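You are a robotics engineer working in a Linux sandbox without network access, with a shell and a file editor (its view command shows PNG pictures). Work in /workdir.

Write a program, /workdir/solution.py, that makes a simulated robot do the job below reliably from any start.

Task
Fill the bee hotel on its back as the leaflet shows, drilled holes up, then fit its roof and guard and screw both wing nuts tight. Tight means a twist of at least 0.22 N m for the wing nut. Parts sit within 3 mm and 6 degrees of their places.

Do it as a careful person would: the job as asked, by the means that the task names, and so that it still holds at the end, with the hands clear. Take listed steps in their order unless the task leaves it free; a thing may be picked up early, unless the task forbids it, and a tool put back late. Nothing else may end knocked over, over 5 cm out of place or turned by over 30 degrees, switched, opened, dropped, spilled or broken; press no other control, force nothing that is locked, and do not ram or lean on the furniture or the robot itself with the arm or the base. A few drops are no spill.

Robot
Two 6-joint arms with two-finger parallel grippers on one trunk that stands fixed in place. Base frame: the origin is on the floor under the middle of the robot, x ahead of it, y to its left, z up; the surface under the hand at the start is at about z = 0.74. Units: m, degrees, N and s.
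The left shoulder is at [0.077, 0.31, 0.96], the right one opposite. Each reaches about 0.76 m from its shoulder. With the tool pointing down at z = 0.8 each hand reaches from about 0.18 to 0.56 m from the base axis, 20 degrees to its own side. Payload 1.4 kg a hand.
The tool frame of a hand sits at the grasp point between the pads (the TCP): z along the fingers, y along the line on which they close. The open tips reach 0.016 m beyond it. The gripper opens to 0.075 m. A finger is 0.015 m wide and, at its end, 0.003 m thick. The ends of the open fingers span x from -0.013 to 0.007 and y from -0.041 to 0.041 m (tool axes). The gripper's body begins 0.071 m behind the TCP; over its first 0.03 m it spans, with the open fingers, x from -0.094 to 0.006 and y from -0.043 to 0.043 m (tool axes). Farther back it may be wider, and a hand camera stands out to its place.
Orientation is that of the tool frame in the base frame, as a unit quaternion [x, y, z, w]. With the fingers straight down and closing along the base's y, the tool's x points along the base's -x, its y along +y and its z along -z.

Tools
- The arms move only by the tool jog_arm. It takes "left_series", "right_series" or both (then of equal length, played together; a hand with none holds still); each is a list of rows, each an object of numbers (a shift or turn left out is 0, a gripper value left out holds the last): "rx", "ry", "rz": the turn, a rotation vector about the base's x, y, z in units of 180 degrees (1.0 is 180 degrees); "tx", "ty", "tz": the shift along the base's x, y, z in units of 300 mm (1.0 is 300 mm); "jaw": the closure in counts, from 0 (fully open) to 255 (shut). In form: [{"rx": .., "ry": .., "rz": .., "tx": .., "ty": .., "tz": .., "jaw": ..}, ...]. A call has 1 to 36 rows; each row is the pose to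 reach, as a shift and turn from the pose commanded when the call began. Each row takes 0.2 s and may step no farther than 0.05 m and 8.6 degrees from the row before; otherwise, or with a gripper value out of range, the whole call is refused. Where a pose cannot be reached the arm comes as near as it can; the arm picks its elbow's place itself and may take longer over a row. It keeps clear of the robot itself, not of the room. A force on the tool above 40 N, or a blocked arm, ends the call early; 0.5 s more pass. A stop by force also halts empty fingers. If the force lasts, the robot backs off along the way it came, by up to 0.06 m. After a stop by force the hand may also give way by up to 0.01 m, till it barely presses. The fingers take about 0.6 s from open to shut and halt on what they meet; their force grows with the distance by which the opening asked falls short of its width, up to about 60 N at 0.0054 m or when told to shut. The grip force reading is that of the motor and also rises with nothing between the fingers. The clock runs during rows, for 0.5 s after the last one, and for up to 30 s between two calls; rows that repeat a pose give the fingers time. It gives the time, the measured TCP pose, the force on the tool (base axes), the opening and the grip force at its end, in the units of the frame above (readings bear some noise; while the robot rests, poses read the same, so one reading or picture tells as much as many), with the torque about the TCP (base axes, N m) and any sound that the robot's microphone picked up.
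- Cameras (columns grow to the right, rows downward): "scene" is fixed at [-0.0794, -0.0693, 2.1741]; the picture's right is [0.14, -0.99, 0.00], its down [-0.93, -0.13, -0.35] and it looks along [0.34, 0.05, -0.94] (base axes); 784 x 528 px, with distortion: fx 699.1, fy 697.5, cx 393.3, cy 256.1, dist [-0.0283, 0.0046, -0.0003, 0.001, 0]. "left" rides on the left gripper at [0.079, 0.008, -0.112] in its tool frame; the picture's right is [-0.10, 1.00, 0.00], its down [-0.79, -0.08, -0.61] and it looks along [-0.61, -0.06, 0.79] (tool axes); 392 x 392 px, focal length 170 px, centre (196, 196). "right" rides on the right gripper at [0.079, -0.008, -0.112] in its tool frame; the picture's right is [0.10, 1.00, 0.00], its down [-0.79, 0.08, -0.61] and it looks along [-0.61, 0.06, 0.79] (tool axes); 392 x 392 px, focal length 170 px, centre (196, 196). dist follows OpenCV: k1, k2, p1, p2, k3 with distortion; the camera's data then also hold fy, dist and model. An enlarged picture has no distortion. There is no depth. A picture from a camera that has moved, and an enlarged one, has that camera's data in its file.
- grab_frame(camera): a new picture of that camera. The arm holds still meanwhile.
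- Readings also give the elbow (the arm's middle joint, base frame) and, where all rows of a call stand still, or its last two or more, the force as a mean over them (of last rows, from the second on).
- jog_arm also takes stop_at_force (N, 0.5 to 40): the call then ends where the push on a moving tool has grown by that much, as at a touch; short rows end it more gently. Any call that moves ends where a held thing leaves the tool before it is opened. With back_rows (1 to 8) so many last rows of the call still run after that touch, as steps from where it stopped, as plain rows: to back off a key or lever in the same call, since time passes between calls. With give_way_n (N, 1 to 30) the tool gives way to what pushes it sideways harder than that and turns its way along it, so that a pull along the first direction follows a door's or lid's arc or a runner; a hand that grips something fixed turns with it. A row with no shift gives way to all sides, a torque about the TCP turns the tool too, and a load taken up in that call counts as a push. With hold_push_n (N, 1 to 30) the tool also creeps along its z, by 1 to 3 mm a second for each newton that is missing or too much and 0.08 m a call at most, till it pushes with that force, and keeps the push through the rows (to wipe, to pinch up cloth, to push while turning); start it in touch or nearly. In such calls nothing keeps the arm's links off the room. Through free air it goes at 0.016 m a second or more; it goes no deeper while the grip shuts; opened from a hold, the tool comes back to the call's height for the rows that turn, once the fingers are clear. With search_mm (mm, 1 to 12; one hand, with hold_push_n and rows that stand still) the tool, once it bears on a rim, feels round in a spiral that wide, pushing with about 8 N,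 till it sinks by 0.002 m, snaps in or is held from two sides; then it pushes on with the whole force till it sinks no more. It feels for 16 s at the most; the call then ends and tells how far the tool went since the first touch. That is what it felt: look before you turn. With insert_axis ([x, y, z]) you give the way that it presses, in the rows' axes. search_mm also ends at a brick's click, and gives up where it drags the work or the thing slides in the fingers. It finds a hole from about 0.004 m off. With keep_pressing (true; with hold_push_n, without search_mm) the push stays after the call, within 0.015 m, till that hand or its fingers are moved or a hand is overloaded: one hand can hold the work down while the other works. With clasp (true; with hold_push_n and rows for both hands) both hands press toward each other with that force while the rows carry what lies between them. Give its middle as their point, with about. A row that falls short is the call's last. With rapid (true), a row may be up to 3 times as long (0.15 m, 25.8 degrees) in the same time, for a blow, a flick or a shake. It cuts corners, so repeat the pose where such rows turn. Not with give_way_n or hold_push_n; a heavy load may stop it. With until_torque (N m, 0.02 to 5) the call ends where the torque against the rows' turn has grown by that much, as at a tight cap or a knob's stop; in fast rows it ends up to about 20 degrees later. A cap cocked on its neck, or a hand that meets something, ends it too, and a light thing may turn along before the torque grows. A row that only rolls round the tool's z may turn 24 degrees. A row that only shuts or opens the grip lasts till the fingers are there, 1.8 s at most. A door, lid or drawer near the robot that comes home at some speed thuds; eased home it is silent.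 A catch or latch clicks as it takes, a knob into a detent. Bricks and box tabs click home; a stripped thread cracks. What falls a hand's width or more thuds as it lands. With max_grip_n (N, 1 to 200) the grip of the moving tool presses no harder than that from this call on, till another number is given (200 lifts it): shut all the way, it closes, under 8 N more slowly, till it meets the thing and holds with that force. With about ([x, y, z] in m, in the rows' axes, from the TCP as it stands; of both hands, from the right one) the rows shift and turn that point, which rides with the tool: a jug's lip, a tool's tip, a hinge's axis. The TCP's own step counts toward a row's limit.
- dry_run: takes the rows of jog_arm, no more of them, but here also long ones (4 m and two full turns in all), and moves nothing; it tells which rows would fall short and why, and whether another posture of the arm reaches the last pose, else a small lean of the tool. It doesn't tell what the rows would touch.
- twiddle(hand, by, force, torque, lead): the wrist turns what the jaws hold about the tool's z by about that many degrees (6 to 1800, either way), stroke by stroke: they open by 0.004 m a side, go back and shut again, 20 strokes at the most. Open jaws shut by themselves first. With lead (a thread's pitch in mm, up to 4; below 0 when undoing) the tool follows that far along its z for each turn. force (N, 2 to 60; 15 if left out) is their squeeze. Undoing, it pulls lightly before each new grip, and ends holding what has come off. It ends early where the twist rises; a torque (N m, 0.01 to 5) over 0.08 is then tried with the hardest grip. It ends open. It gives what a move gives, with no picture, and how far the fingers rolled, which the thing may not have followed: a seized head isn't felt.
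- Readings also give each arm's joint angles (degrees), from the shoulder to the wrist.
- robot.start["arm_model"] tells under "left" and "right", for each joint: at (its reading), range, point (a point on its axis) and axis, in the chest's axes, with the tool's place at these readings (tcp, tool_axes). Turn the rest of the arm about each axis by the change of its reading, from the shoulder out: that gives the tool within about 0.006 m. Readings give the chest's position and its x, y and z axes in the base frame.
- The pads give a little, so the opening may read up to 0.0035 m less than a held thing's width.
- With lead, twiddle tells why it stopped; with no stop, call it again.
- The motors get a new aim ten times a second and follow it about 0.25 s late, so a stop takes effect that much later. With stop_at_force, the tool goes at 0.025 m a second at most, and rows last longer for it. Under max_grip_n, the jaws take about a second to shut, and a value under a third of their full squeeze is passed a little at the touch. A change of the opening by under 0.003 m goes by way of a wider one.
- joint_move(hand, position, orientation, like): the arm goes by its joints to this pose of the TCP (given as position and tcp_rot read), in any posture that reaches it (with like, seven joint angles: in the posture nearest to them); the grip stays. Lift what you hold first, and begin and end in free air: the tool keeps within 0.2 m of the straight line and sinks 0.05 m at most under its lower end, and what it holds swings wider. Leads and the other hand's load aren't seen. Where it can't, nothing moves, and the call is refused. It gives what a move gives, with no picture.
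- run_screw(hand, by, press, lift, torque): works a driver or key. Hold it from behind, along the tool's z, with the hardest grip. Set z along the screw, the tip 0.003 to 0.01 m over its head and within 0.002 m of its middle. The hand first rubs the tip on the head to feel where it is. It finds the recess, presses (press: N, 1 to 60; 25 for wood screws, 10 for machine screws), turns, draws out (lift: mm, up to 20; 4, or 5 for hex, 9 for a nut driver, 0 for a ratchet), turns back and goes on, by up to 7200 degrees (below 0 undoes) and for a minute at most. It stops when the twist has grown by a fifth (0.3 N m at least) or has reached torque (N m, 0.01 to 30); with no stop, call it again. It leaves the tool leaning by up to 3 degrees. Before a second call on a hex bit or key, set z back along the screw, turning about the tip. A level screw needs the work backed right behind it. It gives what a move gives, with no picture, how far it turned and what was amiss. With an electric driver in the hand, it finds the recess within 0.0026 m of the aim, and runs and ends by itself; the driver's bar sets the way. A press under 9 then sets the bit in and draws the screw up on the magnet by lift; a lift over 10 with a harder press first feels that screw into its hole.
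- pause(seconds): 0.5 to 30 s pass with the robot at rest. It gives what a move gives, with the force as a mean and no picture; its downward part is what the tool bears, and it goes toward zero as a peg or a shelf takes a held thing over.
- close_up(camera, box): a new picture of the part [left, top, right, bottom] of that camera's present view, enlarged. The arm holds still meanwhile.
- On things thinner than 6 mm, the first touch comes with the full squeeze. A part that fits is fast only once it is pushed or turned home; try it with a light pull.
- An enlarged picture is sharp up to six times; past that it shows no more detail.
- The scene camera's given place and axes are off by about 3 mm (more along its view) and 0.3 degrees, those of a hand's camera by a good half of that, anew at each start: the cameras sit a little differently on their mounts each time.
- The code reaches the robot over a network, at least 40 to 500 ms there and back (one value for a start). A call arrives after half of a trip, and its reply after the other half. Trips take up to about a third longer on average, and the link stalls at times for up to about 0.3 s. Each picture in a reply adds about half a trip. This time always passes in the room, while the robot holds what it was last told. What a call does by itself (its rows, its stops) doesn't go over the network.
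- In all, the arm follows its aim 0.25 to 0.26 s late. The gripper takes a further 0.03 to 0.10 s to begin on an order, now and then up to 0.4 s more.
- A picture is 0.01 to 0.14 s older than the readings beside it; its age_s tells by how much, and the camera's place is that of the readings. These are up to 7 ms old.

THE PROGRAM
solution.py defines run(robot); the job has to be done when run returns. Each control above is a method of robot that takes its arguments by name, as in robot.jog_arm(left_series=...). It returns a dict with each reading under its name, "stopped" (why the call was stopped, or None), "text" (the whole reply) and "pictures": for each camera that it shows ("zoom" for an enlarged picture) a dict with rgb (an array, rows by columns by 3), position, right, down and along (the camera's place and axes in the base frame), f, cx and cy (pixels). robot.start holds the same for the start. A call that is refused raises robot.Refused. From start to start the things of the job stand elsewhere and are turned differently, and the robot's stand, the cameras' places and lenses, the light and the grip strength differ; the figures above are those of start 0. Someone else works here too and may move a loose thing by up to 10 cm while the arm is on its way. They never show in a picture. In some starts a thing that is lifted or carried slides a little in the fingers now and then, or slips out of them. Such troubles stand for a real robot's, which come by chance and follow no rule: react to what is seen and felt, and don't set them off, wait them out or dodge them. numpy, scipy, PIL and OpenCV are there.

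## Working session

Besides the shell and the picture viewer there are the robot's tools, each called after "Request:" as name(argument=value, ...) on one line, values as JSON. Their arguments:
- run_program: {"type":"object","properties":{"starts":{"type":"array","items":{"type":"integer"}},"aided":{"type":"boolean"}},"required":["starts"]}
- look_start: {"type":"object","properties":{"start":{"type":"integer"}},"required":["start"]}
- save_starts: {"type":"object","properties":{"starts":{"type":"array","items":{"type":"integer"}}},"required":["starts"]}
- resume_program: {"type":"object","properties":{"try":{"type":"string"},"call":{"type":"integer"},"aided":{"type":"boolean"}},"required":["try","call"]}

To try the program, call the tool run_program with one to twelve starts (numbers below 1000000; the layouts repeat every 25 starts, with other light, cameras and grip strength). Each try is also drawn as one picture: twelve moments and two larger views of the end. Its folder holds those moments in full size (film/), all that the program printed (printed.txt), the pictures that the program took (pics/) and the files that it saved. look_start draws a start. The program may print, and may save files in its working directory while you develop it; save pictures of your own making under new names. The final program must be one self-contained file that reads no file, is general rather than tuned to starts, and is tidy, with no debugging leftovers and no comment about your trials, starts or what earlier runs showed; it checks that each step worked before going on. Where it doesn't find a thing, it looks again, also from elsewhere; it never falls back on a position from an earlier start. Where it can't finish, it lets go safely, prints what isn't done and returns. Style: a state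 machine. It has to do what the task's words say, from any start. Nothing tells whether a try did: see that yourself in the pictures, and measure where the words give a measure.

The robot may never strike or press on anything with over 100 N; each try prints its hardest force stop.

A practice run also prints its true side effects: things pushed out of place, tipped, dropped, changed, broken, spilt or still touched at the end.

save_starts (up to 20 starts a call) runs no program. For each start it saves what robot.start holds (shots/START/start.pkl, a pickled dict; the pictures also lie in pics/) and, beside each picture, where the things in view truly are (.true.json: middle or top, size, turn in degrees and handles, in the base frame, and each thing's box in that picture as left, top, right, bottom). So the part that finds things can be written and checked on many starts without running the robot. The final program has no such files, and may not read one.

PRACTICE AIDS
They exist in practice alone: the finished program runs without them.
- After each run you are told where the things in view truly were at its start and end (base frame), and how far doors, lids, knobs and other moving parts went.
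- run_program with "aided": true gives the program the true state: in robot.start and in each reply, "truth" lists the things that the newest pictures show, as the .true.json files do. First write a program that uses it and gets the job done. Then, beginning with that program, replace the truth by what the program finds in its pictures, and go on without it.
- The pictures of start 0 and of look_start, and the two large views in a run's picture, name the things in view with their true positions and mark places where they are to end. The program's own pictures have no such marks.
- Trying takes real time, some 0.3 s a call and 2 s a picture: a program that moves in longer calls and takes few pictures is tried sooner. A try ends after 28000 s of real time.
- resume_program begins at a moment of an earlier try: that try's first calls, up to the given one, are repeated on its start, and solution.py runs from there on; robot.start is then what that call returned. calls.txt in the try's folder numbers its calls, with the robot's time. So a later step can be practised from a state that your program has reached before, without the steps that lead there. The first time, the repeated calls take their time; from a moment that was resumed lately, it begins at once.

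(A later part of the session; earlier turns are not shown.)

```bash
cd /workdir; cat src/arm.py
```

```text
from kin import *
from plan import *

FRICTION_BAND, BACKLASH = vec(0.27, 0.4, 0.3, 0.3, 0.25, 0.22), 0.12
ROW_SHIFT, ROW_TURN, ROW_TIME, MOST_ROWS = 0.047, math.radians(8.2), 0.2, 36
STIFFNESS = np.radians([80, 80, 80, 10, 10, 5])
SHAKES = np.outer([1.2, -1, 0.8, -0.65, 0.5, -0.4, 0.3, -0.2, 0, 0, 0, 0], [0.6, 1, -1, 1, 0.7, 0.7])
FULL_GAP, HEAVY = 0.075, 1.0
NO_PUSH = np.zeros(6)


class Setback(Exception):
    """A step did not work."""


class Slip(Setback):
    """What the hand held has left it."""


class Load:
    """A thing in the hand: its pose in the tool frame as gripped and as last seen, its width, and the weight borne."""

    def __init__(self, thing, T, width):
        self.thing, self.gripped, self.T, self.width, self.weight = thing, T, T, width, thing.kind.weight
        self.misfits = 0


def wrist_play(q):
    """The hand's weight takes up the play of the fourth joint."""
    return np.multiply.outer(0.27 * np.tanh((179 - q[..., 1:4].sum(-1)) / 7), np.eye(6)[3])


def row_cost(A, B):
    """How many rows of the greatest length lie between two poses."""
    d = difference(B, A)
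    return max(norm(d[:3]) / ROW_SHIFT, norm(d[3:]) / ROW_TURN, 1e-6)


def joint_steps(corners):
    """The joint angles at every few degrees along a way."""
    steps = [np.array(corners[0], float)]
    for a, b in zip(corners, corners[1:]):
        steps += list(np.linspace(a, b, int(np.abs(b - a).max() / 3) + 2)[1:])
    return steps


class Arm:
    """One arm: its readings, its calibration, its moves and its camera."""

    def __init__(self, robot, side):
        self.robot, self.side = robot, side
        self.offsets, self.shift, self.mount = np.zeros(6), np.zeros(3), np.zeros(6)
        self.q = self.wood = self.load = None
        self.sag = np.zeros(6)
        self.read(robot.start)
        self.aim = self.q.copy()
        self.lens = robot.start["pictures"][side]
        self.camera = inv(forward(side, self.q)) @ camera_pose(self.lens)

    def follow(self, motors):
        """Take over new motor angles; the first link trails its motor by the backlash."""
        first = motors[0] if self.q is None else np.clip(self.q[0], motors[0] - BACKLASH, motors[0] + BACKLASH)
        self.q = vec(first, *motors[1:])

    def read(self, reply):
        side = self.side
        q = np.array(reply[side + "_joint angles"], float)[[0, 1, 3, 4, 5, 6]]
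        scale = np.repeat([1 / 0.0002, 1 / 0.001], 3)
        miss = difference(pose(quat_matrix(reply[side + "_tcp_rot"]), reply[side + "_position"]), forward(side, q))
        J = jacobian(side, q) * scale[:, None]
        self.follow(q + np.degrees(np.linalg.solve(J.T @ J + np.eye(6) / 0.0007 ** 2, J.T @ (miss * scale))))
        self.gap = reply[side + "_finger_gap"]
        self.reply = reply

    @property
    def T(self):
        """Where the tool truly is."""
        return self.tool(self.q)

    @property
    def body(self):
        return Body(hand_shape(round(self.gap * 1000)), self.T)

    def tool(self, q):
        return shifted(forward(self.side, q + self.offsets + wrist_play(q + self.offsets)), self.shift)

    def joints(self, T):
        """The joint readings at which the tool is truly at T."""
        q = inverse(self.side, shifted(T, -self.shift))
        return q - wrist_play(q) - self.offsets

    def look(self, point=None, size=None):
        """A new picture: the whole view, or an enlarged one that spans `size` metres around the point."""
        if point is None:
            return self.view(self.robot.grab_frame(camera=self.side)["pictures"][self.side])
        local = apply(inv(self.T @ nudged(self.camera, self.mount)), point)
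        scale, width = self.lens["f"] / max(local[2], 0.02), len(self.lens["rgb"])
        half = np.clip(scale * size / 2, width / 12, width / 2)
        u, v = np.clip(scale * local[:2] + (self.lens["cx"], self.lens["cy"]), half, width - half)
        return self.crop([u - half, v - half, u + half, v + half])

    def crop(self, box):
        return self.view(self.robot.close_up(camera=self.side, box=[float(b) for b in box])["pictures"]["zoom"])

    def view(self, data):
        motors = inverse(self.side, camera_pose(data) @ inv(self.camera))
        if np.isfinite(motors).all():
            self.follow(motors)
        view = View(data, self.T @ nudged(self.camera, self.mount), self.body, self.wood)
        self.wood = view.wood
        return view

    def spheres(self, gap=None):
        return hand_spheres(round(1000 * (self.gap if gap is None else gap)), -MIRROR[self.side])

    def outline(self, gap=None):
        """Balls that fill the hand and its load, in the tool frame."""
        load = [placed(self.load.T, self.load.thing.shape.spheres)] if self.load else []
        return np.vstack([self.spheres(gap), *load])

    def held(self):
        return [Body(self.load.thing.shape, self.T @ self.load.T)] if self.load else []

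    def station(self, radius, azimuth, lean, height):
        """Joint angles that put the camera at this distance from the shoulder's axis, `azimuth` to the outer side."""
        R = tool_axes(-MIRROR[self.side] * azimuth, lean)
        eye = ARM_BASE[self.side] * (1, 1, 0) + turn(Z, -MIRROR[self.side] * azimuth) @ vec(radius, 0, height)
        q = self.joints(pose(R, eye - R @ self.camera[:3, 3]))
        if not q[2] > STRETCHED + 2:
            return self.station(radius - 0.01, azimuth, lean, height)
        return np.clip(q, JOINT_LOW + 1, JOINT_HIGH - 1)

    def command(self, q, push=NO_PUSH, bearing=0.0):
        """What to ask of the soft joints so that they rest at q and exert the push (force, torque).

        They carry the load, or let it press on its support with `bearing` newtons."""
        if self.load is not None:
            lever = forward(self.side, q)[:3, :3] @ apply(self.load.T, self.load.thing.shape.middle)
            push = push + (self.load.weight - bearing) * np.append(Z, cross(lever, Z))
        return q + self.sag + (jacobian(self.side, q).T @ push / STIFFNESS if push.any() else 0)

    def play(self, path, gap=None, **options):
        """Command these joint angles row by row; False if the twist asked for ended the move."""
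        if not np.isfinite(path).all():
            raise Setback("the way is out of reach")
        corners, path = [self.aim] + list(np.clip(path, JOINT_LOW, JOINT_HIGH)), []
        for a, b in zip(corners, corners[1:]):
            rows = row_cost(forward(self.side, a), forward(self.side, b)) / (2.9 if options.get("rapid") else 1.02)
            path += list(np.linspace(a, b, int(rows) + 2)[1:])
        for first in range(0, len(path), MOST_ROWS):
            part, start = path[first:first + MOST_ROWS], forward(self.side, self.aim)
            steps = [difference(forward(self.side, q), start) / np.repeat([0.3, math.pi], 3) for q in part]
            rows = [dict(zip(("tx", "ty", "tz", "rx", "ry", "rz"), map(float, step))) for step in steps]
            if gap is not None:
                rows = [dict(row, jaw=int(np.clip(round(255 * (1 - gap / FULL_GAP)), 0, 255))) for row in rows]
            self.read(self.robot.jog_arm(**{self.side + "_series": rows}, **options))
            stop = self.reply["stopped"] or next((key for key in self.reply if "out of reach" in key), None)
            self.aim = self.q.copy() if stop else part[-1]
            if stop and "until_torque" in options and "torque grew" in stop:
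                return False
            self.check_load(stop)
            if stop:
                raise Setback(stop)
        return True

    def check_load(self, doubt):
        if self.load is not None and doubt:
            self.read(self.robot.pause(seconds=1.5))
        if self.load is not None and self.gap < self.load.width - 0.006:
            raise Slip(f"the {self.load.thing.kind.name} left the fingers")

    def jump(self, q):
        """Go by the joints; afterwards the commanded pose is known exactly."""
        T = forward(self.side, q)
        self.read(self.robot.joint_move(hand=self.side, position=T[:3, 3].tolist(),
                                        orientation=matrix_quat(T[:3, :3]).tolist()))
        self.aim = np.array(q)

    def timed(self, corners, speed=1.0):
        """Rows from the present command through these joint angles that start and end gently."""
        fine = joint_steps([self.aim] + list(corners))
        poses = [forward(self.side, q) for q in fine]
        cost = np.cumsum([0] + [row_cost(a, b) for a, b in zip(poses, poses[1:])]) / speed
        count = 1
        while True:
            pace = np.minimum(np.minimum(np.arange(count) + 1, count - np.arange(count)) / 3, 1)
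            if pace.sum() >= cost[-1]:
                break
            count += 1
        marks = np.cumsum(pace) / pace.sum() * cost[-1]
        return list(np.stack([np.interp(marks, cost, joint) for joint in np.transpose(fine)], 1))

    def travel(self, corners, rest=0, gap=None):
        """Swing through these joint angles, and wait for `rest` rows at the last."""
        aims = [self.command(q) for q in corners]
        aims[-1] += FRICTION_BAND * np.sign(aims[-1] - ([self.aim] + aims)[-2])
        heavy = self.load is not None and self.load.weight > HEAVY
        self.play(self.timed(aims, 0.5 if heavy else 1.0) + aims[-1:] * rest, gap)

    def settle(self, T, tolerance, tries=2):
        """Bring the tool to T: a fading shake works the joints out of their friction, and what remains is learnt."""
        q = self.joints(T)
        for _ in range(tries):
            aim = self.command(q)
            self.play(self.timed([aim]) + list(aim + SHAKES))
            miss = norm((self.T - T)[:3, 3])
            self.sag = np.clip(self.sag + (q - self.q) * (0.9 if miss > 0.003 else 0.5), -2.5, 2.5)
            if miss < tolerance:
                break

    def glide(self, A, B, speed, rest=True):
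        """Move the tool straight from A to B, leading it by the joints' friction; at rest the lead is dropped."""
        d = difference(B, A)
        count = max(2, math.ceil(max(norm(d[:3]), 0.15 * norm(d[3:])) / speed / ROW_TIME))
        line = self.joints(np.array([between(A, B, s) for s in np.linspace(0, 1, count + 1)]))
        if not np.isfinite(line).all():
            raise Setback("the way is out of reach")
        lead = FRICTION_BAND * np.clip((line[-1] - line[0]) / 0.4, -1, 1)
        path = [self.command(q) + lead for q in line[1:]]
        self.play(path + path[-1:] * 2 + ([path[-1] - lead] if rest else []))

    def led(self, poses, bearing=0.0):
        """Rows through these tool poses that lead each joint by its friction."""
        line = self.joints(np.array(poses))
        return [self.command(q, bearing=bearing) + FRICTION_BAND * np.clip((q - last) / 0.2, -1, 1)
                for last, q in zip(line, line[1:])]

    def wiggle(self, T, bearing, radius, swings, rounds):
        """Let the load bear down, and swing it out from T and back while going round, rocking about the vertical."""
        def aside(s):
            way = vec(math.cos(rounds * s), math.sin(rounds * s), 0, 0, 0, 3 * math.sin(15 * s))
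            return nudged(T, radius * math.sin(swings * s) * way)

        self.play(self.led([aside(s) for s in np.linspace(0, math.pi, MOST_ROWS + 1)], bearing))

    def push(self, force, twist=0.0):
        """Press down and twist clockwise from where the tool is, without forcing it sideways."""
        aim = self.command(self.q, vec(0, 0, -force, 0, 0, -twist))
        self.play(self.timed([aim], 0.3) + [aim] * 2)

    def take(self, load):
        self.load = load
        if load.weight > HEAVY:
            self.push(0)

    def open(self, gap):
        """Open the fingers; if they meet something on the way, ease them back so that they don't cling to it."""
        self.load, before = None, self.gap
        self.play([self.aim], gap)
        if self.gap < gap - 0.0015:
            self.play([self.aim], max(self.gap - 0.002, (before + self.gap) / 2))

    def shut(self, force):
        self.play([self.aim], 0.0, max_grip_n=force)
```

```bash
cd /workdir; cat src/job.py; cat src/world.py
```

```text
from handle import *
import enum

MOST_SETBACKS, MOST_SURVEYS, MOST_MOVES = 12, 4, 16


class State(enum.Enum):
    START = enum.auto()
    CALIBRATE = enum.auto()
    SURVEY = enum.auto()
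    CHOOSE = enum.auto()
    INSPECT = enum.auto()
    PICK = enum.auto()
    CARRY = enum.auto()
    VERIFY = enum.auto()
    SCREW = enum.auto()
    SEARCH = enum.auto()
    RECOVER = enum.auto()
    FINISH = enum.auto()
    END = enum.auto()


class Job:
    """The state machine. Each state is a method of its name that does one step and gives the next state."""

    def __init__(self, robot):
        self.robot, self.world = robot, World()
        self.crew = Crew(robot, self.world)
        self.scout = Scout(self.crew)
        self.handler = Handler(self.crew, self.scout)
        self.planner = Planner(self.world, self.crew.arms)
        self.places, self.tries = list(PLACES), collections.Counter()
        self.state, self.resume = State.START, None
        self.thing = self.transfer = self.release = self.sites = self.lost = None

    def run(self):
        while self.state is not State.END:
            try:
                self.state = getattr(self, self.state.name.lower())()
            except (Setback, self.robot.Refused) as trouble:
                self.state = self.setback(trouble)

    def spent(self, what, most):
        """Count one more try of this sort for the part that is due; True once there were too many."""
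        self.tries[what] += 1
        return self.tries[what] > most

    def setback(self, trouble):
        print(f"{self.state.name.lower()}: {trouble}")
        if self.state is State.FINISH:
            return State.END
        if self.state is not State.RECOVER:
            self.resume = self.state
        arm = self.crew.active
        if isinstance(trouble, Slip):
            body, arm.load, place = arm.held()[0], None, self.places[0]
            if self.thing.kind is place.kind and norm(self.world.offset(body, place)[:2]) < 0.01:
                self.world.fit(self.thing, place.T)
            else:
                self.lose(body)
        elif self.state is State.PICK:
            self.planner.shun(self.transfer.T)
        elif self.state is State.CARRY and self.release is not None:
            self.planner.shun(self.release.T @ inv(arm.load.T) if arm.load else arm.T)
        return State.FINISH if self.spent("setbacks", MOST_SETBACKS) else State.RECOVER

    def lose(self, body):
        """The thing in work is not where it was taken to be; `body` is where it was last."""
        self.lost = Body(body.shape, shifted(body.T, (TABLE + 0.02 - body.middle[2]) * Z))
        if self.thing.kind is CASE:
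            self.world.put(self.thing, levelled(body.T, TABLE))
        else:
            self.world.forget(self.thing)
        return State.SEARCH

    def wanted(self):
        return collections.Counter(place.kind for place in self.places)

    def fitted(self):
        """The state that follows when the part that is due is in its place."""
        return State.SCREW if self.thing.kind is NUT else State.VERIFY

    def advance(self):
        self.thing = None
        self.places.pop(0)
        self.tries.clear()
        return State.CHOOSE if self.places else State.FINISH

    def start(self):
        for arm in self.crew.arms:
            try:
                arm.jump(arm.station(*PARK))
            except self.robot.Refused:
                self.crew.go(arm, arm.station(*PARK))
        return State.CALIBRATE

    def calibrate(self):
        self.scout.calibrate()
        return State.SURVEY

    def survey(self):
        if self.spent("surveys", MOST_SURVEYS):
            return State.FINISH
        self.planner.covered = None
        self.scout.survey(self.wanted())
        return State.CHOOSE

    def search(self):
        if self.thing.kind is CASE:
            self.scout.search_hotel(self.crew.nearest(self.lost.middle))
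        else:
            self.scout.search(self.lost, self.wanted())
        self.lost = None
        return State.SURVEY if self.world.missing(self.wanted())[self.thing.kind] else State.CHOOSE

    def plan(self, things):
        """The next transfer toward the part that is due: of the case, of that part, or of something in the way."""
        case, self.sites = self.world.one(CASE), self.planner.better_sites()
        transfer = self.sites and self.planner.best([case], sites=self.sites)
        self.world.reserve(transfer.release.T if transfer else case.T)
        if transfer is None:
            self.sites = None
            transfer = self.planner.best(things or self.world.loose(self.places[0].kind), self.places[0])
        for _ in range(3):
            if transfer is not None and transfer.blockers:
                transfer = self.planner.best(transfer.blockers[:1])
        return transfer if transfer is not None and not transfer.blockers else None

    def choose(self):
        if self.spent("moves", MOST_MOVES):
            return State.FINISH
        world, place = self.world, self.places[0]
        self.thing = world.occupant(place)
        if self.thing is not None:
            world.fit(self.thing, place.T)
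            return self.fitted()
        large = [kind for kind in (ROOF, GUARD) if world.missing(self.wanted())[kind]]
        self.transfer = None if large else self.plan(None)
        if self.transfer is None:
            case = world.one(CASE)
            beside = [(*thing.middle, 0.05) for thing in world.loose(place.kind)
                      if 0.08 < norm(case.local(thing.middle)[:2]) < 0.16]
            if beside and self.tries["surveys"] and not self.spent("refuges", 1):
                self.planner.covered = np.array(beside)
                return State.CHOOSE
            return State.SURVEY
        self.thing = self.transfer.thing
        return State.INSPECT

    def inspect(self):
        if self.thing.kind is CASE:
            self.scout.search_hotel(self.transfer.arm)
        elif not self.scout.inspect(self.transfer.arm, self.thing):
            return self.lose(self.thing)
        self.transfer = self.plan([self.thing] if self.thing.kind is self.places[0].kind else None)
        return State.PICK if self.transfer is not None and self.transfer.thing is self.thing else State.CHOOSE

    def pick(self):
        if not self.handler.approach(self.transfer):
            self.planner.shun(self.transfer.T)
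            return State.CHOOSE
        self.handler.grasp(self.transfer)
        return State.CARRY

    def carry(self):
        arm, self.release = self.crew.active, None
        if self.spent("carries", 2 * MOST_MOVES):
            return State.FINISH
        due = self.thing.kind is self.places[0].kind and self.sites is None
        options = self.planner.options(arm, self.thing, self.places[0] if due else None, self.sites)
        release = self.planner.release(arm, self.thing, inv(arm.load.T), arm.load.width, options)
        if release.T is None:
            raise Setback(f"there is no place for the {self.thing.kind.name}")
        self.release = release
        if release.place is not None:
            return self.fitted() if self.handler.insert(arm, release) else State.CARRY
        if not self.handler.set_down(arm, release):
            return State.CARRY
        return State.SURVEY if self.thing.kind is CASE and self.planner.covered is not None else State.CHOOSE

    def verify(self):
        """See that the part is right down in its place. A nut has been felt to be tight, which counts for more."""
        part = self.thing
        seen = self.scout.check_seat(self.crew.active, part, SEATED)
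        if seen is None:
            return self.advance() if part.kind is NUT else self.lose(part)
        if seen.middle[2] - part.middle[2] <= SEATED:
            return self.advance()
        print(f"The {part.kind.name} does not seem right down.")
        if part.kind is NUT:
            return self.advance() if self.spent("tightenings", 1) else State.SCREW
        part.T, part.seat = seen.T, None
        return State.CHOOSE

    def screw(self):
        return State.VERIFY if self.handler.screw(self.thing) else self.lose(self.thing)

    def recover(self):
        """Free the hand and draw it up, then take up the work again."""
        arm = self.crew.active
        if arm is not None:
            if arm.load is None:
                arm.open(min(arm.gap + RELEASE_GAP, FULL_GAP))
            else:
                arm.shut(arm.load.thing.kind.squeeze)
            up = rise(arm, arm.q, arm.outline(), UNSEEN_TOP + 0.02)
            arm.play(arm.timed([arm.command(q) for q in up], 0.25))
            if arm.load is not None:
                return State.CARRY
        if self.lost is not None:
            return State.SEARCH
        if self.thing is not None and self.thing.seat is not None:
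            return self.fitted()
        return self.resume if self.resume in (State.START, State.CALIBRATE, State.SURVEY) else State.CHOOSE

    def finish(self):
        """Report what is left to do, put down what is still in the hand, and clear the table of the arms."""
        left = ", ".join(f"{count} x {kind.name}" for kind, count in self.wanted().items())
        print(f"Not done: {left}." if left else "The bee hotel is filled, and its roof, guard and nuts are on.")
        arm = self.crew.active
        if arm is not None and arm.load is not None:
            thing = arm.load.thing
            options = self.planner.options(arm, thing, None, self.sites)
            release = self.planner.release(arm, thing, inv(arm.load.T), arm.load.width, options)
            if release.T is None or not self.handler.set_down(arm, release):
                arm.glide(arm.T, shifted(arm.T, (TABLE - arm.held()[0].corners[:, 2].min()) * Z), 0.03)
                self.handler.let_go(arm, min(arm.gap + RELEASE_GAP, FULL_GAP), HOVER)
        elif arm is not None:
            arm.open(min(arm.gap + RELEASE_GAP, FULL_GAP))
        self.crew.park()
        return State.END


def run(robot):
    Job(robot).run()
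from find import *
from arm import *
import collections

TOUCHING, ROOMY, FAR_OFF = 0.002, 0.012, 0.03
BLOCKER_COST = 15.0
UNSEEN_TOP = TABLE + 0.078
PROBE, SEATED = 0.008, 0.003


def gaps(poses, spheres, bodies, most=FAR_OFF):
    """For each pose of the spheres, their least distance to each body, up to `most`."""
    centres = carried(poses, spheres[:, :3]).reshape(-1, 3)
    radii = np.tile(spheres[:, 3], len(poses))
    low, high, reach = centres.min(0), centres.max(0), most + spheres[:, 3].max()
    found = np.full((len(poses), len(bodies)), most)
    for k, body in enumerate(bodies):
        if norm(body.middle - body.middle.clip(low, high)) < body.shape.radius + reach:
            local = body.local(centres)
            near = np.flatnonzero((np.abs(local - body.shape.middle) - body.shape.half).max(1) < radii + most)
            for part in np.array_split(near, len(near) // 8000 + 1) if len(near) else ():
                np.minimum.at(found[:, k], part // len(spheres), body.shape.distance(local[part]) - radii[part])
    return found


def lowest(poses, spheres):
    return (carried(poses, spheres[:, :3])[..., 2] - spheres[:, 3]).min(-1)


class World:
    """All that is known of the table: the things on it and the room between them."""

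    def __init__(self):
        self.things = [Thing(TRUNK, np.eye(4))]
        self.in_hand, self.reserved = [], []

    def one(self, kind):
        return next((thing for thing in self.things if thing.kind is kind), None)

    def loose(self, kind):
        return [thing for thing in self.things if thing.kind is kind and thing.seat is None]

    def hotel(self):
        """The case and the parts fitted to it."""
        return [thing for thing in self.things if thing.kind is CASE or thing.seat is not None]

    def landmark(self):
        """The piece by which the hotel is seen best."""
        return next((part for part in self.hotel() if part.kind is GUARD), self.one(CASE))

    def missing(self, wanted):
        return wanted - collections.Counter(thing.kind for thing in self.things if thing.seat is None)

    def offset(self, body, place):
        """How far the body's middle is from where it would be in this place, along the place's axes."""
        return apply(inv(self.one(CASE).T @ place.T), body.middle) - body.shape.middle

    def occupant(self, place):
        """The loose thing that has got into this place already; a nut need only be on its stud."""
        for thing in self.loose(place.kind):
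            x, y, z = self.offset(thing, place)
            upright = (abs(thing.T[2, 2]) if thing.kind in PIPES else thing.T[2, 2]) > 0.9
            if upright and math.hypot(x, y) < 0.004 and abs(z) < (place.entry if thing.kind is NUT else SEATED):
                return thing
        return None

    def without(self, *things):
        """What stands on the table, but for these things."""
        return [thing for thing in self.things if thing not in things and thing not in self.in_hand]

    def known(self, *but):
        return self.without(self.one(TRUNK), *but)

    def solids(self, *but):
        """The things that can hide others."""
        return [thing for thing in self.known(*but) if thing.kind not in GROUND]

    def take(self, thing):
        self.in_hand = self.hotel() if thing.kind is CASE else [thing]

    def put(self, thing, T):
        self.in_hand = []
        self.move(thing, T)

    def fit(self, thing, seat):
        thing.seat = seat
        self.put(thing, self.one(CASE).T @ seat)

    def forget(self, thing):
        self.in_hand, thing.seat = [], None
        self.things = self.without(thing)

    def reserve(self, site):
        """Keep the room free that the case and its roof take at this pose."""
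        self.reserved = [Body(CASE.shape, site), Body(ROOF.shape, site @ ROOF_PLACE.T)]

    def move(self, thing, T):
        """Note a thing's new pose; the parts of the hotel go together."""
        case = self.one(CASE)
        if thing.seat is not None:
            thing, T = case, T @ inv(thing.seat)
        thing.T = T
        for part in self.things:
            if part.seat is not None:
                part.T = case.T @ part.seat

    def crowding(self, poses, spheres, others, target=None, roomy=ROOMY):
        """What it costs to be at each pose among the others, and which loose ones would first have to go.

        The thing to be gripped may be approached very closely, and the table and the tray may be grazed."""
        room = np.column_stack([gaps(poses, spheres, others, roomy), lowest(poses, spheres) - TABLE])
        room += TOUCHING * np.array([2 * (other.kind in GROUND) + (other is target) for other in others] + [2])
        stays = np.array([other.kind in (*FIXED, CASE) or other.seat is not None or other is target for other in others] + [True])
        blocked = room < TOUCHING
        cost = excess(-room.clip(TOUCHING), -roomy, 0.45 * roomy).sum(1) + BLOCKER_COST * blocked.sum(1)
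        cost[(blocked & stays).any(1)] = np.inf
        return cost, [[others[k] for k in np.flatnonzero(row)] for row in blocked[:, :-1]]

    def spots(self, arm, thing, radius, count):
        """Level, free places in easy reach of the arm where a thing of this radius can be set down, with their costs."""
        x, y = np.meshgrid(np.arange(0.2, 0.64, 0.012), np.arange(-0.72, 0.72, 0.012))
        points = np.stack([x.ravel(), y.ravel(), np.full(x.size, TABLE)], 1)
        away = np.linalg.norm((points - ARM_BASE[arm.side])[:, :2], axis=1)
        x, y, _ = self.one(BENCH).local(points).T
        keep = (np.abs(away - 0.41) < 0.17) & (np.minimum(x - TABLE_FRONT, np.minimum(TABLE_LEFT - y, y - TABLE_RIGHT)) > radius + 0.03)
        points, cost = points[keep], excess(np.abs(away[keep] - 0.37), 0.03, 0.05)
        ground = [other for other in self.things if other.kind in GROUND]
        for slab in ground:
            points[(np.abs(slab.local(points)[:, :2]) < np.subtract(TRAY_HALF, radius + PROBE)).all(1), 2] = TRAY
        steps = np.linspace(-radius, radius, round(radius / PROBE) + 2)
        disc = np.array([(a, b, PROBE + 0.001, PROBE) for a in steps for b in steps if math.hypot(a, b) < radius + PROBE])
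        poses = shifted(np.eye(4), points)
        cost[gaps(poses, disc, ground, 0.001).min(1) < 0] = np.inf
        others = [other for other in self.solids(thing) if other.seat is None] + self.reserved
        room = gaps(poses, vec(0, 0, 0.01, radius)[None], others, 0.07).min(1)
        cost += np.where(room > 0.015, excess(-room, -0.07, 0.025), np.inf)
        found = []
        while len(found) < count and np.isfinite(cost).any():
            best = np.argmin(cost)
            found.append((points[best], cost[best]))
            cost[np.linalg.norm(points - points[best], axis=1) < 0.045] = np.inf
        return found

    def route(self, arm, goal, gap=None, more=()):
        """Corners of a way for the arm to these joint angles: up, across above everything, and down. None if there is none."""
        if joint_margin(goal) < -1:
            return None
        spheres, others = arm.outline(max(arm.gap, gap or 0)), [*self.without(), *more]
        level = TABLE + 0.03 if self.one(CASE) in self.in_hand else UNSEEN_TOP
        middle = arm.station(0.3, -MIRROR[arm.side] * heading(arm.tool((arm.q + goal) / 2)[:3, 3] - ARM_BASE[arm.side]), 20, 1.12)
        for height in level + np.arange(0.008, 0.16, 0.015):
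            up, down = rise(arm, arm.q, spheres, height), rise(arm, goal, spheres, height)[::-1]
            for detour in ([], [middle]):
                poses = np.array([arm.tool(q) for q in joint_steps([up[-1], *detour, down[0]])])
                room = gaps(poses, spheres, others)
                needed = [min(0.018, room[0, k] - 0.002, room[-1, k] - 0.002) if other.kind in (*FIXED, WRIST) else 0.018
                          for k, other in enumerate(others)]
                if lowest(poses, spheres).min() > level and (room > needed).all():
                    return up[1:] + detour + down
        return None


def rise(arm, q, spheres, height):
    """Joint angles from q straight up till the spheres are above the height; the hand leans out where it has to."""
    corners, T = [q], arm.tool(q)
    across = cross(unit((T[:3, 3] - ARM_BASE[arm.side]) * (1, 1, 0)), Z)
    while lowest(T, spheres) < height - 0.001:
        T = shifted(T, min(0.025, height - lowest(T, spheres)) * Z)
        poses = np.array([turned(T, turn(across, lean), T[:3, 3]) for lean in range(0, 25, 3)])
        reached = np.flatnonzero(joint_margin(arm.joints(poses)) > 1.5)
        if not len(reached):
            break
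        T = poses[reached[0]]
        corners.append(arm.joints(T))
    return corners
```

```bash
cd /workdir; cat src/scout.py
```

```text
from calib import *
from planner import *

PARK, STILL = (0.22, 60, 0, 1.12), 6
CASE_STATIONS = [(0.32, -35, 5, 1.08), (0.34, -25, 20, 1.1), (0.28, -50, 12, 1.1)]
CALIBRATION_VIEWS = [(0.27, 15, -25, -60), (0.3, 35, -20, 45), (0.26, 10, 0, 0), (0.32, 40, 0, 0), (0.3, 35, 20, -45),
                     (0.27, 15, 25, 60)]
SURVEY_STATIONS = ([(0.15, azimuth, 10, 1.09) for azimuth in (40, 5, -30, -62)]
                   + [(0.31, azimuth, 10, 1.07) for azimuth in (-50, -20, 10, 35)]
                   + [(0.39, azimuth, 27, 1.04) for azimuth in (15, -10, -35)])
TILES = [(0, 0, 196, 196), (98, 0, 294, 196), (196, 0, 392, 196)]
SIGHTS = np.array([Z] + [turn(Z, way) @ turn(Y, slant) @ Z for slant in (18, 35, 50) for way in range(0, 360, 30)])
HOTEL_LEVELS = tuple(TABLE + vec(FLOOR, PEG_TOP, RIM - 0.001, RIM + GUARD_PLATE))
PLAUSIBLE = 0.5


class Crew:
    """The two arms, of which one works while the other is parked, or comes over as a helper to look."""

    def __init__(self, robot, world):
        self.world, self.arms = world, [Arm(robot, side) for side in ARM_BASE]
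        self.active = self.helper = None

    def idle(self):
        return next(arm for arm in self.arms if arm is not self.active)

    def busy(self):
        """The working hand and its load, as things in the other arm's way."""
        return [Thing(WRIST, self.active.T), *(Thing(self.active.load.thing.kind, body.T) for body in self.active.held())]

    def send(self, arm, q, rest=0, gap=None):
        way = self.world.route(arm, q, gap, self.busy() if arm is self.helper else ())
        if way is None:
            raise Setback("there is no free way for the arm")
        arm.travel(way, rest, gap)

    def summon(self, q):
        self.helper = self.idle()
        self.send(self.helper, q, STILL)

    def dismiss(self):
        if self.helper is not None:
            self.send(self.helper, self.helper.station(*PARK))
        self.helper = None

    def nearest(self, point):
        return min(self.arms, key=lambda arm: norm(point - ARM_BASE[arm.side]) - 0.05 * (arm is self.active))

    def go(self, arm, q, rest=0, gap=None):
        self.dismiss()
        if self.active is not arm:
            self.park()
        self.active = arm
        self.send(arm, q, rest, gap)

    def park(self):
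        if self.active is not None:
            self.go(self.active, self.active.station(*PARK))
        self.active = None


def viewpoints(world, arm, body, distance, count, axis=None, more=()):
    """Joint angles from which the camera sees the body well, each from another side; the first looks along the axis."""
    azimuth = heading(body.middle - ARM_BASE[arm.side])
    turns = np.array([turn(turn(Z, azimuth) @ X, side) @ tool_axes(azimuth, lean, roll)
                      for lean in range(0, 61, 10) for side in (-25, 0, 25) for roll in (-50, 0, 50)])
    right, down, along = np.moveaxis(-SIGHTS @ turns @ arm.camera[:3, :3], -1, 0)
    which, sight = np.nonzero((np.abs(right) < 0.45 * along) & (np.abs(down + 0.58 * along) < 0.22 * along))
    which, sight, further = np.tile(which, 4), np.tile(sight, 4), np.repeat([0, 0.04, 0.09, 0.16], len(which))
    eyes = body.middle + SIGHTS[sight] * (distance + further)[:, None]
    hands = shifted(np.array([pose(R) for R in turns])[which], eyes - turns[which] @ arm.camera[:3, 3])
    q, probes = arm.joints(hands), apply(body.T, some(body.shape.points, 24))
    others = [other for other in (*world.solids(), *more) if other is not body]
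    hidden = np.array([np.any([other.hides(body.middle + distance * way, probes, 0) for other in others
                               if norm(other.middle - body.middle) < other.shape.radius + 0.1] or [probes[:, 0] < 0], 0).mean()
                       for way in SIGHTS])
    cost = 14 * further + 5 * hidden[sight] + excess(-joint_margin(q), -10, 6) + np.abs(q - arm.q).max(1) / 90
    cost[(joint_margin(q) < 3) | (lowest(hands, arm.spheres()) < UNSEEN_TOP + 0.012)] = np.inf
    usable = np.flatnonzero(np.isfinite(cost))
    if len(usable):
        cost[usable[gaps(hands[usable], arm.spheres()[::3], [*world.without(), *more]).min(1) < 0.025]] = np.inf
    chosen, wish = [], 0 if axis is None else 12 * (1 - np.abs(SIGHTS[sight] @ axis))
    while len(chosen) < count and np.isfinite(cost).any():
        best = np.argmin(cost + (0 if chosen else wish))
        if more and world.route(arm, q[best], more=more) is None:
            cost[sight == sight[best]] = np.inf
            continue
        chosen.append(q[best])
        cost += 40 * (SIGHTS[sight] @ SIGHTS[sight[best]] - math.cos(math.radians(36))).clip(0)
    return chosen


def case_in(view, expected=()):
    """The empty case, wherever the picture shows it in the middle of the table; the arm may still be uncalibrated."""
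    def fitted(guess):
        prior = spread(0.02, 0.012, 3, 5)
        return fit_edges([view], CASE.shape, guess, prior, 0.004, start=fit_edges([view], CASE.shape, guess, prior, 0.009).T)

    suggested = Finder([view], vec(0.15, -0.35), vec(0.8, 0.35), 0.004).suggestions(CASE, [], 4)
    guesses = [*expected, *(T @ pose(turn(Z, yaw)) for _, T in suggested for yaw in range(0, 360, 90))]
    best = Fit(CASE.shape, np.eye(4))
    for _ in range(3):
        best = max([best, *map(fitted, guesses)], key=lambda fit: fit.quality)
        if best.quality > 0.76:
            break
        guesses = [best.T @ pose(turn(Z, yaw), 0.014 * way) for yaw in (0, 180) for way in (0 * X, X, -X, Y, -Y, Z, -Z)]
    return fit_edges([view], CASE.shape, best.T, spread(0.02, 0.02, 5, 5), 0.002)


def shows_holes(view, thing, height):
    """Whether the thing's end face at this height has small dark spots."""
    x, y = np.meshgrid(*[np.arange(-0.025, 0.025, 0.001)] * 2)
    pixels = view.project(apply(thing.T, np.stack([x, y, 0 * x + height], -1))).astype(np.float32)
    face = cv2.remap(view.rgb.mean(2).astype(np.float32), pixels, None, cv2.INTER_LINEAR) + 3
    inside = thing.shape.distance(np.stack([x.ravel(), y.ravel(), np.full(x.size, LENGTH / 2)], 1)) < -0.003
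    return (face < 0.7 * cv2.morphologyEx(face, cv2.MORPH_CLOSE, np.ones((11, 11)))).ravel()[inside].mean() > 0.04


class Scout:
    """Takes the pictures and keeps the world up to date with them."""

    def __init__(self, crew):
        self.crew, self.world, self.surveys, self.dismissed = crew, crew.world, 0, []

    def sightings(self, arm):
        for station in CASE_STATIONS:
            self.crew.go(arm, arm.station(*station), STILL)
            first = case_in(arm.look())
            if first.quality > PLAUSIBLE:
                break
        else:
            raise Setback("the case is not in sight")
        found, case = [], Body(CASE.shape, first.T)
        for aspect in CALIBRATION_VIEWS:
            q = viewpoint(arm, case.middle, *aspect)
            if q is not None:
                self.crew.go(arm, q, STILL)
                view = arm.look(case.middle, 0.3)
                fit = case_in(view, [case.T])
                if fit.quality > 0.68:
                    found.append(Sighting(arm, view, fit))
                    case.T = calibrate(found)[0]
        return found

    def calibrate(self):
        """Learn both arms' errors from pictures of the case."""
        found = [sighting for arm in self.crew.arms for sighting in self.sightings(arm)]
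        found = max(([s for s in found if s.case[:3, 0] @ one.case[:3, 0] > 0.97] for one in found), key=len, default=[])
        case, misfits = calibrate(found) if found else (None, [])
        if any(sum(s.arm is arm and misfit < 2.5 for s, misfit in zip(found, misfits)) < 4 for arm in self.crew.arms):
            raise Setback("the pictures of the case disagree")
        self.world.things.append(Thing(CASE, case))

    def survey(self, wanted):
        """Look over the whole table, each time from other places, and find the fixtures and the loose things anew."""
        world, views = self.world, []
        self.dismissed = self.dismissed if self.surveys % 2 else []
        change = vec(0.02, 7, 0, -0.015) * (0, 1, -1)[self.surveys % 3]
        self.surveys += 1
        for arm in sorted(self.crew.arms, key=lambda arm: arm is not self.crew.active):
            for station in SURVEY_STATIONS:
                self.crew.go(arm, arm.station(*(station + change)), STILL, FULL_GAP)
                views += [arm.crop(tile) for tile in TILES]
        finder = Finder(views)
        kept = FIXED if len(world.hotel()) > 1 else (TRUNK,)
        world.things = [thing for thing in world.things if thing.kind in kept] + world.hotel()
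        self.find_hotel(finder)
        for kind in (BENCH, LEAFLET, BOARD):
            if world.one(kind) is None:
                found = finder.sole(kind, world.known())
                if found is None or found.quality < 0.25:
                    raise Setback(f"the {kind.name} is not in sight")
                world.things += [found, Thing(COUNTER, levelled(found.T, TABLE))] if kind is BENCH else [found]
        self.gather(finder, wanted)

    def gather(self, finder, wanted):
        """Add the missing things that the pictures show on the table or the hotel, then look closely at other specks."""
        world, middle = self.world, self.world.one(CASE).middle[:2]
        self.add(finder, wanted)
        if world.missing(wanted) and len(world.hotel()) > 1:
            self.add(Finder(finder.views, middle - 0.13, middle + 0.13), wanted, HOTEL_LEVELS)
        looks = 2 + sum(world.missing(wanted).values())
        for point in finder.specks(world.known()) if world.missing(wanted) else ():
            explained = any(thing.distance(point[None])[0] < 0.0085 for thing in world.known())
            explained |= any(norm((point - speck)[:2]) < 0.015 for speck in self.dismissed)
            if looks and world.missing(wanted) and not explained:
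                looks, count = looks - 1, len(world.things)
                self.add(self.pictures(self.crew.nearest(point), Body(NUT.shape, pose(p=point)), 3, 0.13), wanted)
                self.dismissed += [point] * (len(world.things) == count)

    def add(self, finder, wanted, supports=(TABLE, TRAY)):
        """Add what the pictures show of the things that are still missing."""
        world = self.world
        for kind in (GUARD, ROOF):
            found = finder.sole(kind, world.known(), 8) if world.missing(wanted)[kind] and TABLE in supports else None
            if found is not None and found.quality > 0.4:
                world.things.append(found)
        small = {kind: count for kind, count in world.missing(wanted).items() if kind not in (GUARD, ROOF)}
        world.things += finder.small(small, world.known(), supports)

    def pictures(self, arm, body, count, size, axis=None):
        views = []
        for q in viewpoints(self.world, arm, body, 0.165 + 0.4 * size, count, axis):
            self.crew.go(arm, q, STILL)
            views.append(arm.look(body.middle, size))
        return Finder(views, body.middle[:2] - size / 2, body.middle[:2] + size / 2)

    def search(self, body, wanted):
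        """Look for the missing things around the place where one was last."""
        self.gather(self.pictures(self.crew.nearest(body.middle), body, 4, 2 * body.shape.radius + 0.25), wanted)

    def inspect(self, arm, thing):
        """Look closely at a loose thing, and at which end is drilled; False if it isn't there."""
        axis = thing.T[:3, 2].copy()
        finder = self.pictures(arm, thing, 2, 2 * thing.shape.radius + 0.05, axis if abs(axis[2]) < 0.5 else None)
        found = finder.again(thing, self.world.known(thing))
        if found.quality < PLAUSIBLE:
            return False
        thing.T = found.T
        if thing.kind in DRILLED:
            facing = [unit(view.eye - thing.middle) @ thing.T[:3, 2] for view in finder.views]
            k = np.argmax(np.abs(facing))
            if abs(facing[k]) < 0.35:
                raise Setback(f"no end of the {thing.kind.name} was in view")
            if shows_holes(finder.views[k], thing, LENGTH * (facing[k] > 0)) != (facing[k] > 0):
                thing.T = thing.T @ END_OVER_END
        return True

    def find_hotel(self, finder):
        landmark = self.world.landmark()
        found = finder.again(landmark, self.world.known(*self.world.hotel()), self.world.hotel())
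        if found.quality > 0.4:
            self.world.move(landmark, found.T)
        return found.quality > 0.4

    def search_hotel(self, arm):
        if not self.find_hotel(self.pictures(arm, self.world.landmark(), 3, 0.45)):
            raise Setback("the case is not in sight")

    def glance(self, arm, thing):
        """Correct a loose thing's pose from where the hand is; False if it isn't there."""
        view, others = arm.look(thing.middle, 2 * thing.shape.radius + 0.03), self.world.solids(thing)
        prior = spread(0.005, 0.0012, 0.8, 4, pivot=thing.middle - thing.T[:3, 3])
        fit = fit_edges([view], thing.shape, thing.T, prior, 0.002, others, sweep(view, thing, others, 0.008))
        if fit.quality > PLAUSIBLE:
            self.world.move(thing, fit.T)
        return fit.quality > PLAUSIBLE

    def hotel_in(self, view, more):
        landmark = self.world.landmark()
        guess = Body(landmark.shape, landmark.T if landmark.tilted else levelled(landmark.T, landmark.support))
        others, prior = self.world.solids(landmark) + more, spread(0.008, 0.003, 0.6, 2)

        def fitted(start):
            rough = fit_edges([view], guess.shape, guess.T, prior, 0.004, others, start)
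            return fit_edges([view], guess.shape, guess.T, prior, 0.002, others, rough.T)

        return max(fitted(guess.T), fitted(sweep(view, guess, others, 0.012)), key=lambda fit: fit.quality)

    def see_hotel(self, arm):
        """Correct the hotel's pose from where the hand is; False if it isn't there."""
        landmark = self.world.landmark()
        fit = self.hotel_in(arm.look(landmark.middle, 0.25), arm.held())
        if fit.quality > PLAUSIBLE:
            self.world.move(landmark, fit.T)
        return fit.quality > PLAUSIBLE

    def side_views(self, arm):
        """The other arm's picture of the load over the hotel, if it gets one. The hotel in it tells where it was taken."""
        crew, landmark, busy = self.crew, self.world.landmark(), self.crew.busy()
        helper, views = crew.idle(), []
        for q in viewpoints(self.world, helper, busy[-1], 0.25, 1, arm.T[:3, 1], busy):
            try:
                crew.summon(q)
            except Setback as trouble:
                print(f"no view from the side: {trouble}")
                break
            view = helper.look((landmark.middle + 2 * busy[-1].middle) / 3, 0.26)
            fit = self.hotel_in(view, [arm.body, busy[-1]])
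            view.T = landmark.T @ inv(fit.T) @ view.T
            views += [view] * (fit.quality > PLAUSIBLE)
        crew.dismiss()
        return views

    def see_load(self, arm, beside=()):
        """Measure how the load lies in the fingers; True if it has slid.

        The hand's own camera sees a slide poorly: without a view from the side it has to fit clearly better."""
        load, body = arm.load, arm.held()[0]
        views, others = [arm.look(body.middle, 2.3 * body.shape.radius + 0.01), *beside], self.world.solids() + [arm.body]
        pivot, slack = -arm.T[:3, :3] @ load.gripped[:3, 3], [0] + [0.001] * len(beside)

        def fitted(hold, give):
            skew = 0.6 * len(views)
            prior = spread((0.001 * give, 0.0015), 0.001 * give, (skew, 0.7 * give * len(views)), skew, arm.T[:3, :3], pivot)
            fit = fit_edges(views, body.shape, arm.T @ hold, prior, 0.002 + 0.001 * give, others, slack=slack)
            return fit_edges(views, body.shape, arm.T @ hold, prior, 0.0015, others, fit.T, slack)

        down = arm.T[:3, :3].T @ -Z * (1, 0, 1)
        holds = [load.gripped @ pose(turn(Z, spin)) for spin in (0, -11, 11, -22, 22)[:5 if load.thing.kind is NUT else 1]]
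        fits = [fitted(hold, 1) for hold in holds]
        k = np.argmax([fit.quality - 0.06 * bool(k) for k, fit in enumerate(fits)])
        still = fits[k]
        slid = max((fitted(pose(turn(Y, tilt), depth * down) @ holds[k], 3) for depth in (0, 0.005, 0.01)
                    for tilt in (0, -7, 7, -14, 14)[:5 if beside else 3]), key=lambda fit: fit.quality)
        margin = 0.01 if beside else 0.2 if load.thing.kind in DIVIDERS else 0.07
        best = slid if slid.quality > max(still.quality + margin, PLAUSIBLE) else still
        load.T = inv(arm.T) @ best.T
        if beside and best.quality > PLAUSIBLE:
            load.gripped = load.T
        return best is slid

    def see_part(self, arm, part):
        """The best match for a fitted part at or above its seat; a nut may be at any turn, and cocked on its stud."""
        view, others = arm.look(part.middle, 2.3 * part.shape.radius + 0.02), self.world.solids(part)

        def best(heights, turns, prior):
            starts = [shifted(part.T, height * Z) @ turned(np.eye(4), R, part.shape.middle) for height in heights for R in turns]
            return max((fit_edges([view], part.shape, start, prior, 0.002, others) for start in starts),
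                       key=lambda fit: fit.quality - 4 * abs(fit.middle[2] - part.middle[2]))

        if part.kind is not NUT:
            return best((0, 0.005, 0.01, 0.015, 0.02, 0.026), [UPRIGHT], spread(0.001, 0.003, 1.5, 1))
        spins = [turn(Z, spin) for spin in range(0, 180, 15)]
        found = best((0.001, 0.005, 0.009, 0.013), spins, spread(0.001, 0.003, 1.5, 8))
        if found.quality < 0.55:
            tilts = [spin @ turn(axis, 20) for spin in spins for axis in (X, -X, Y, -Y)]
            cocked = best((0.005, 0.009), tilts, spread(0.0015, 0.003, 5, 8))
            found = cocked if cocked.quality > found.quality + 0.08 else found
        return found

    def check_seat(self, arm, part, highest):
        """A fitted part as it is seen, None if it isn't. Only if it seems too high are other sides looked at."""
        found = []
        arm.play([arm.aim] * 3)
        near = self.see_hotel(arm)
        if not near:
            self.search_hotel(arm)
        for q in [None] * near + viewpoints(self.world, arm, part, 0.2 + part.shape.radius, 3 - near):
            if q is not None:
                self.crew.go(arm, q, STILL)
                if not self.see_hotel(arm):
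                    continue
            seen = self.see_part(arm, part)
            if seen.quality > 0.9 * PLAUSIBLE:
                if seen.middle[2] - part.middle[2] <= highest:
                    return seen
                found.append(seen)
        return max(found, key=lambda fit: fit.quality, default=None)
```

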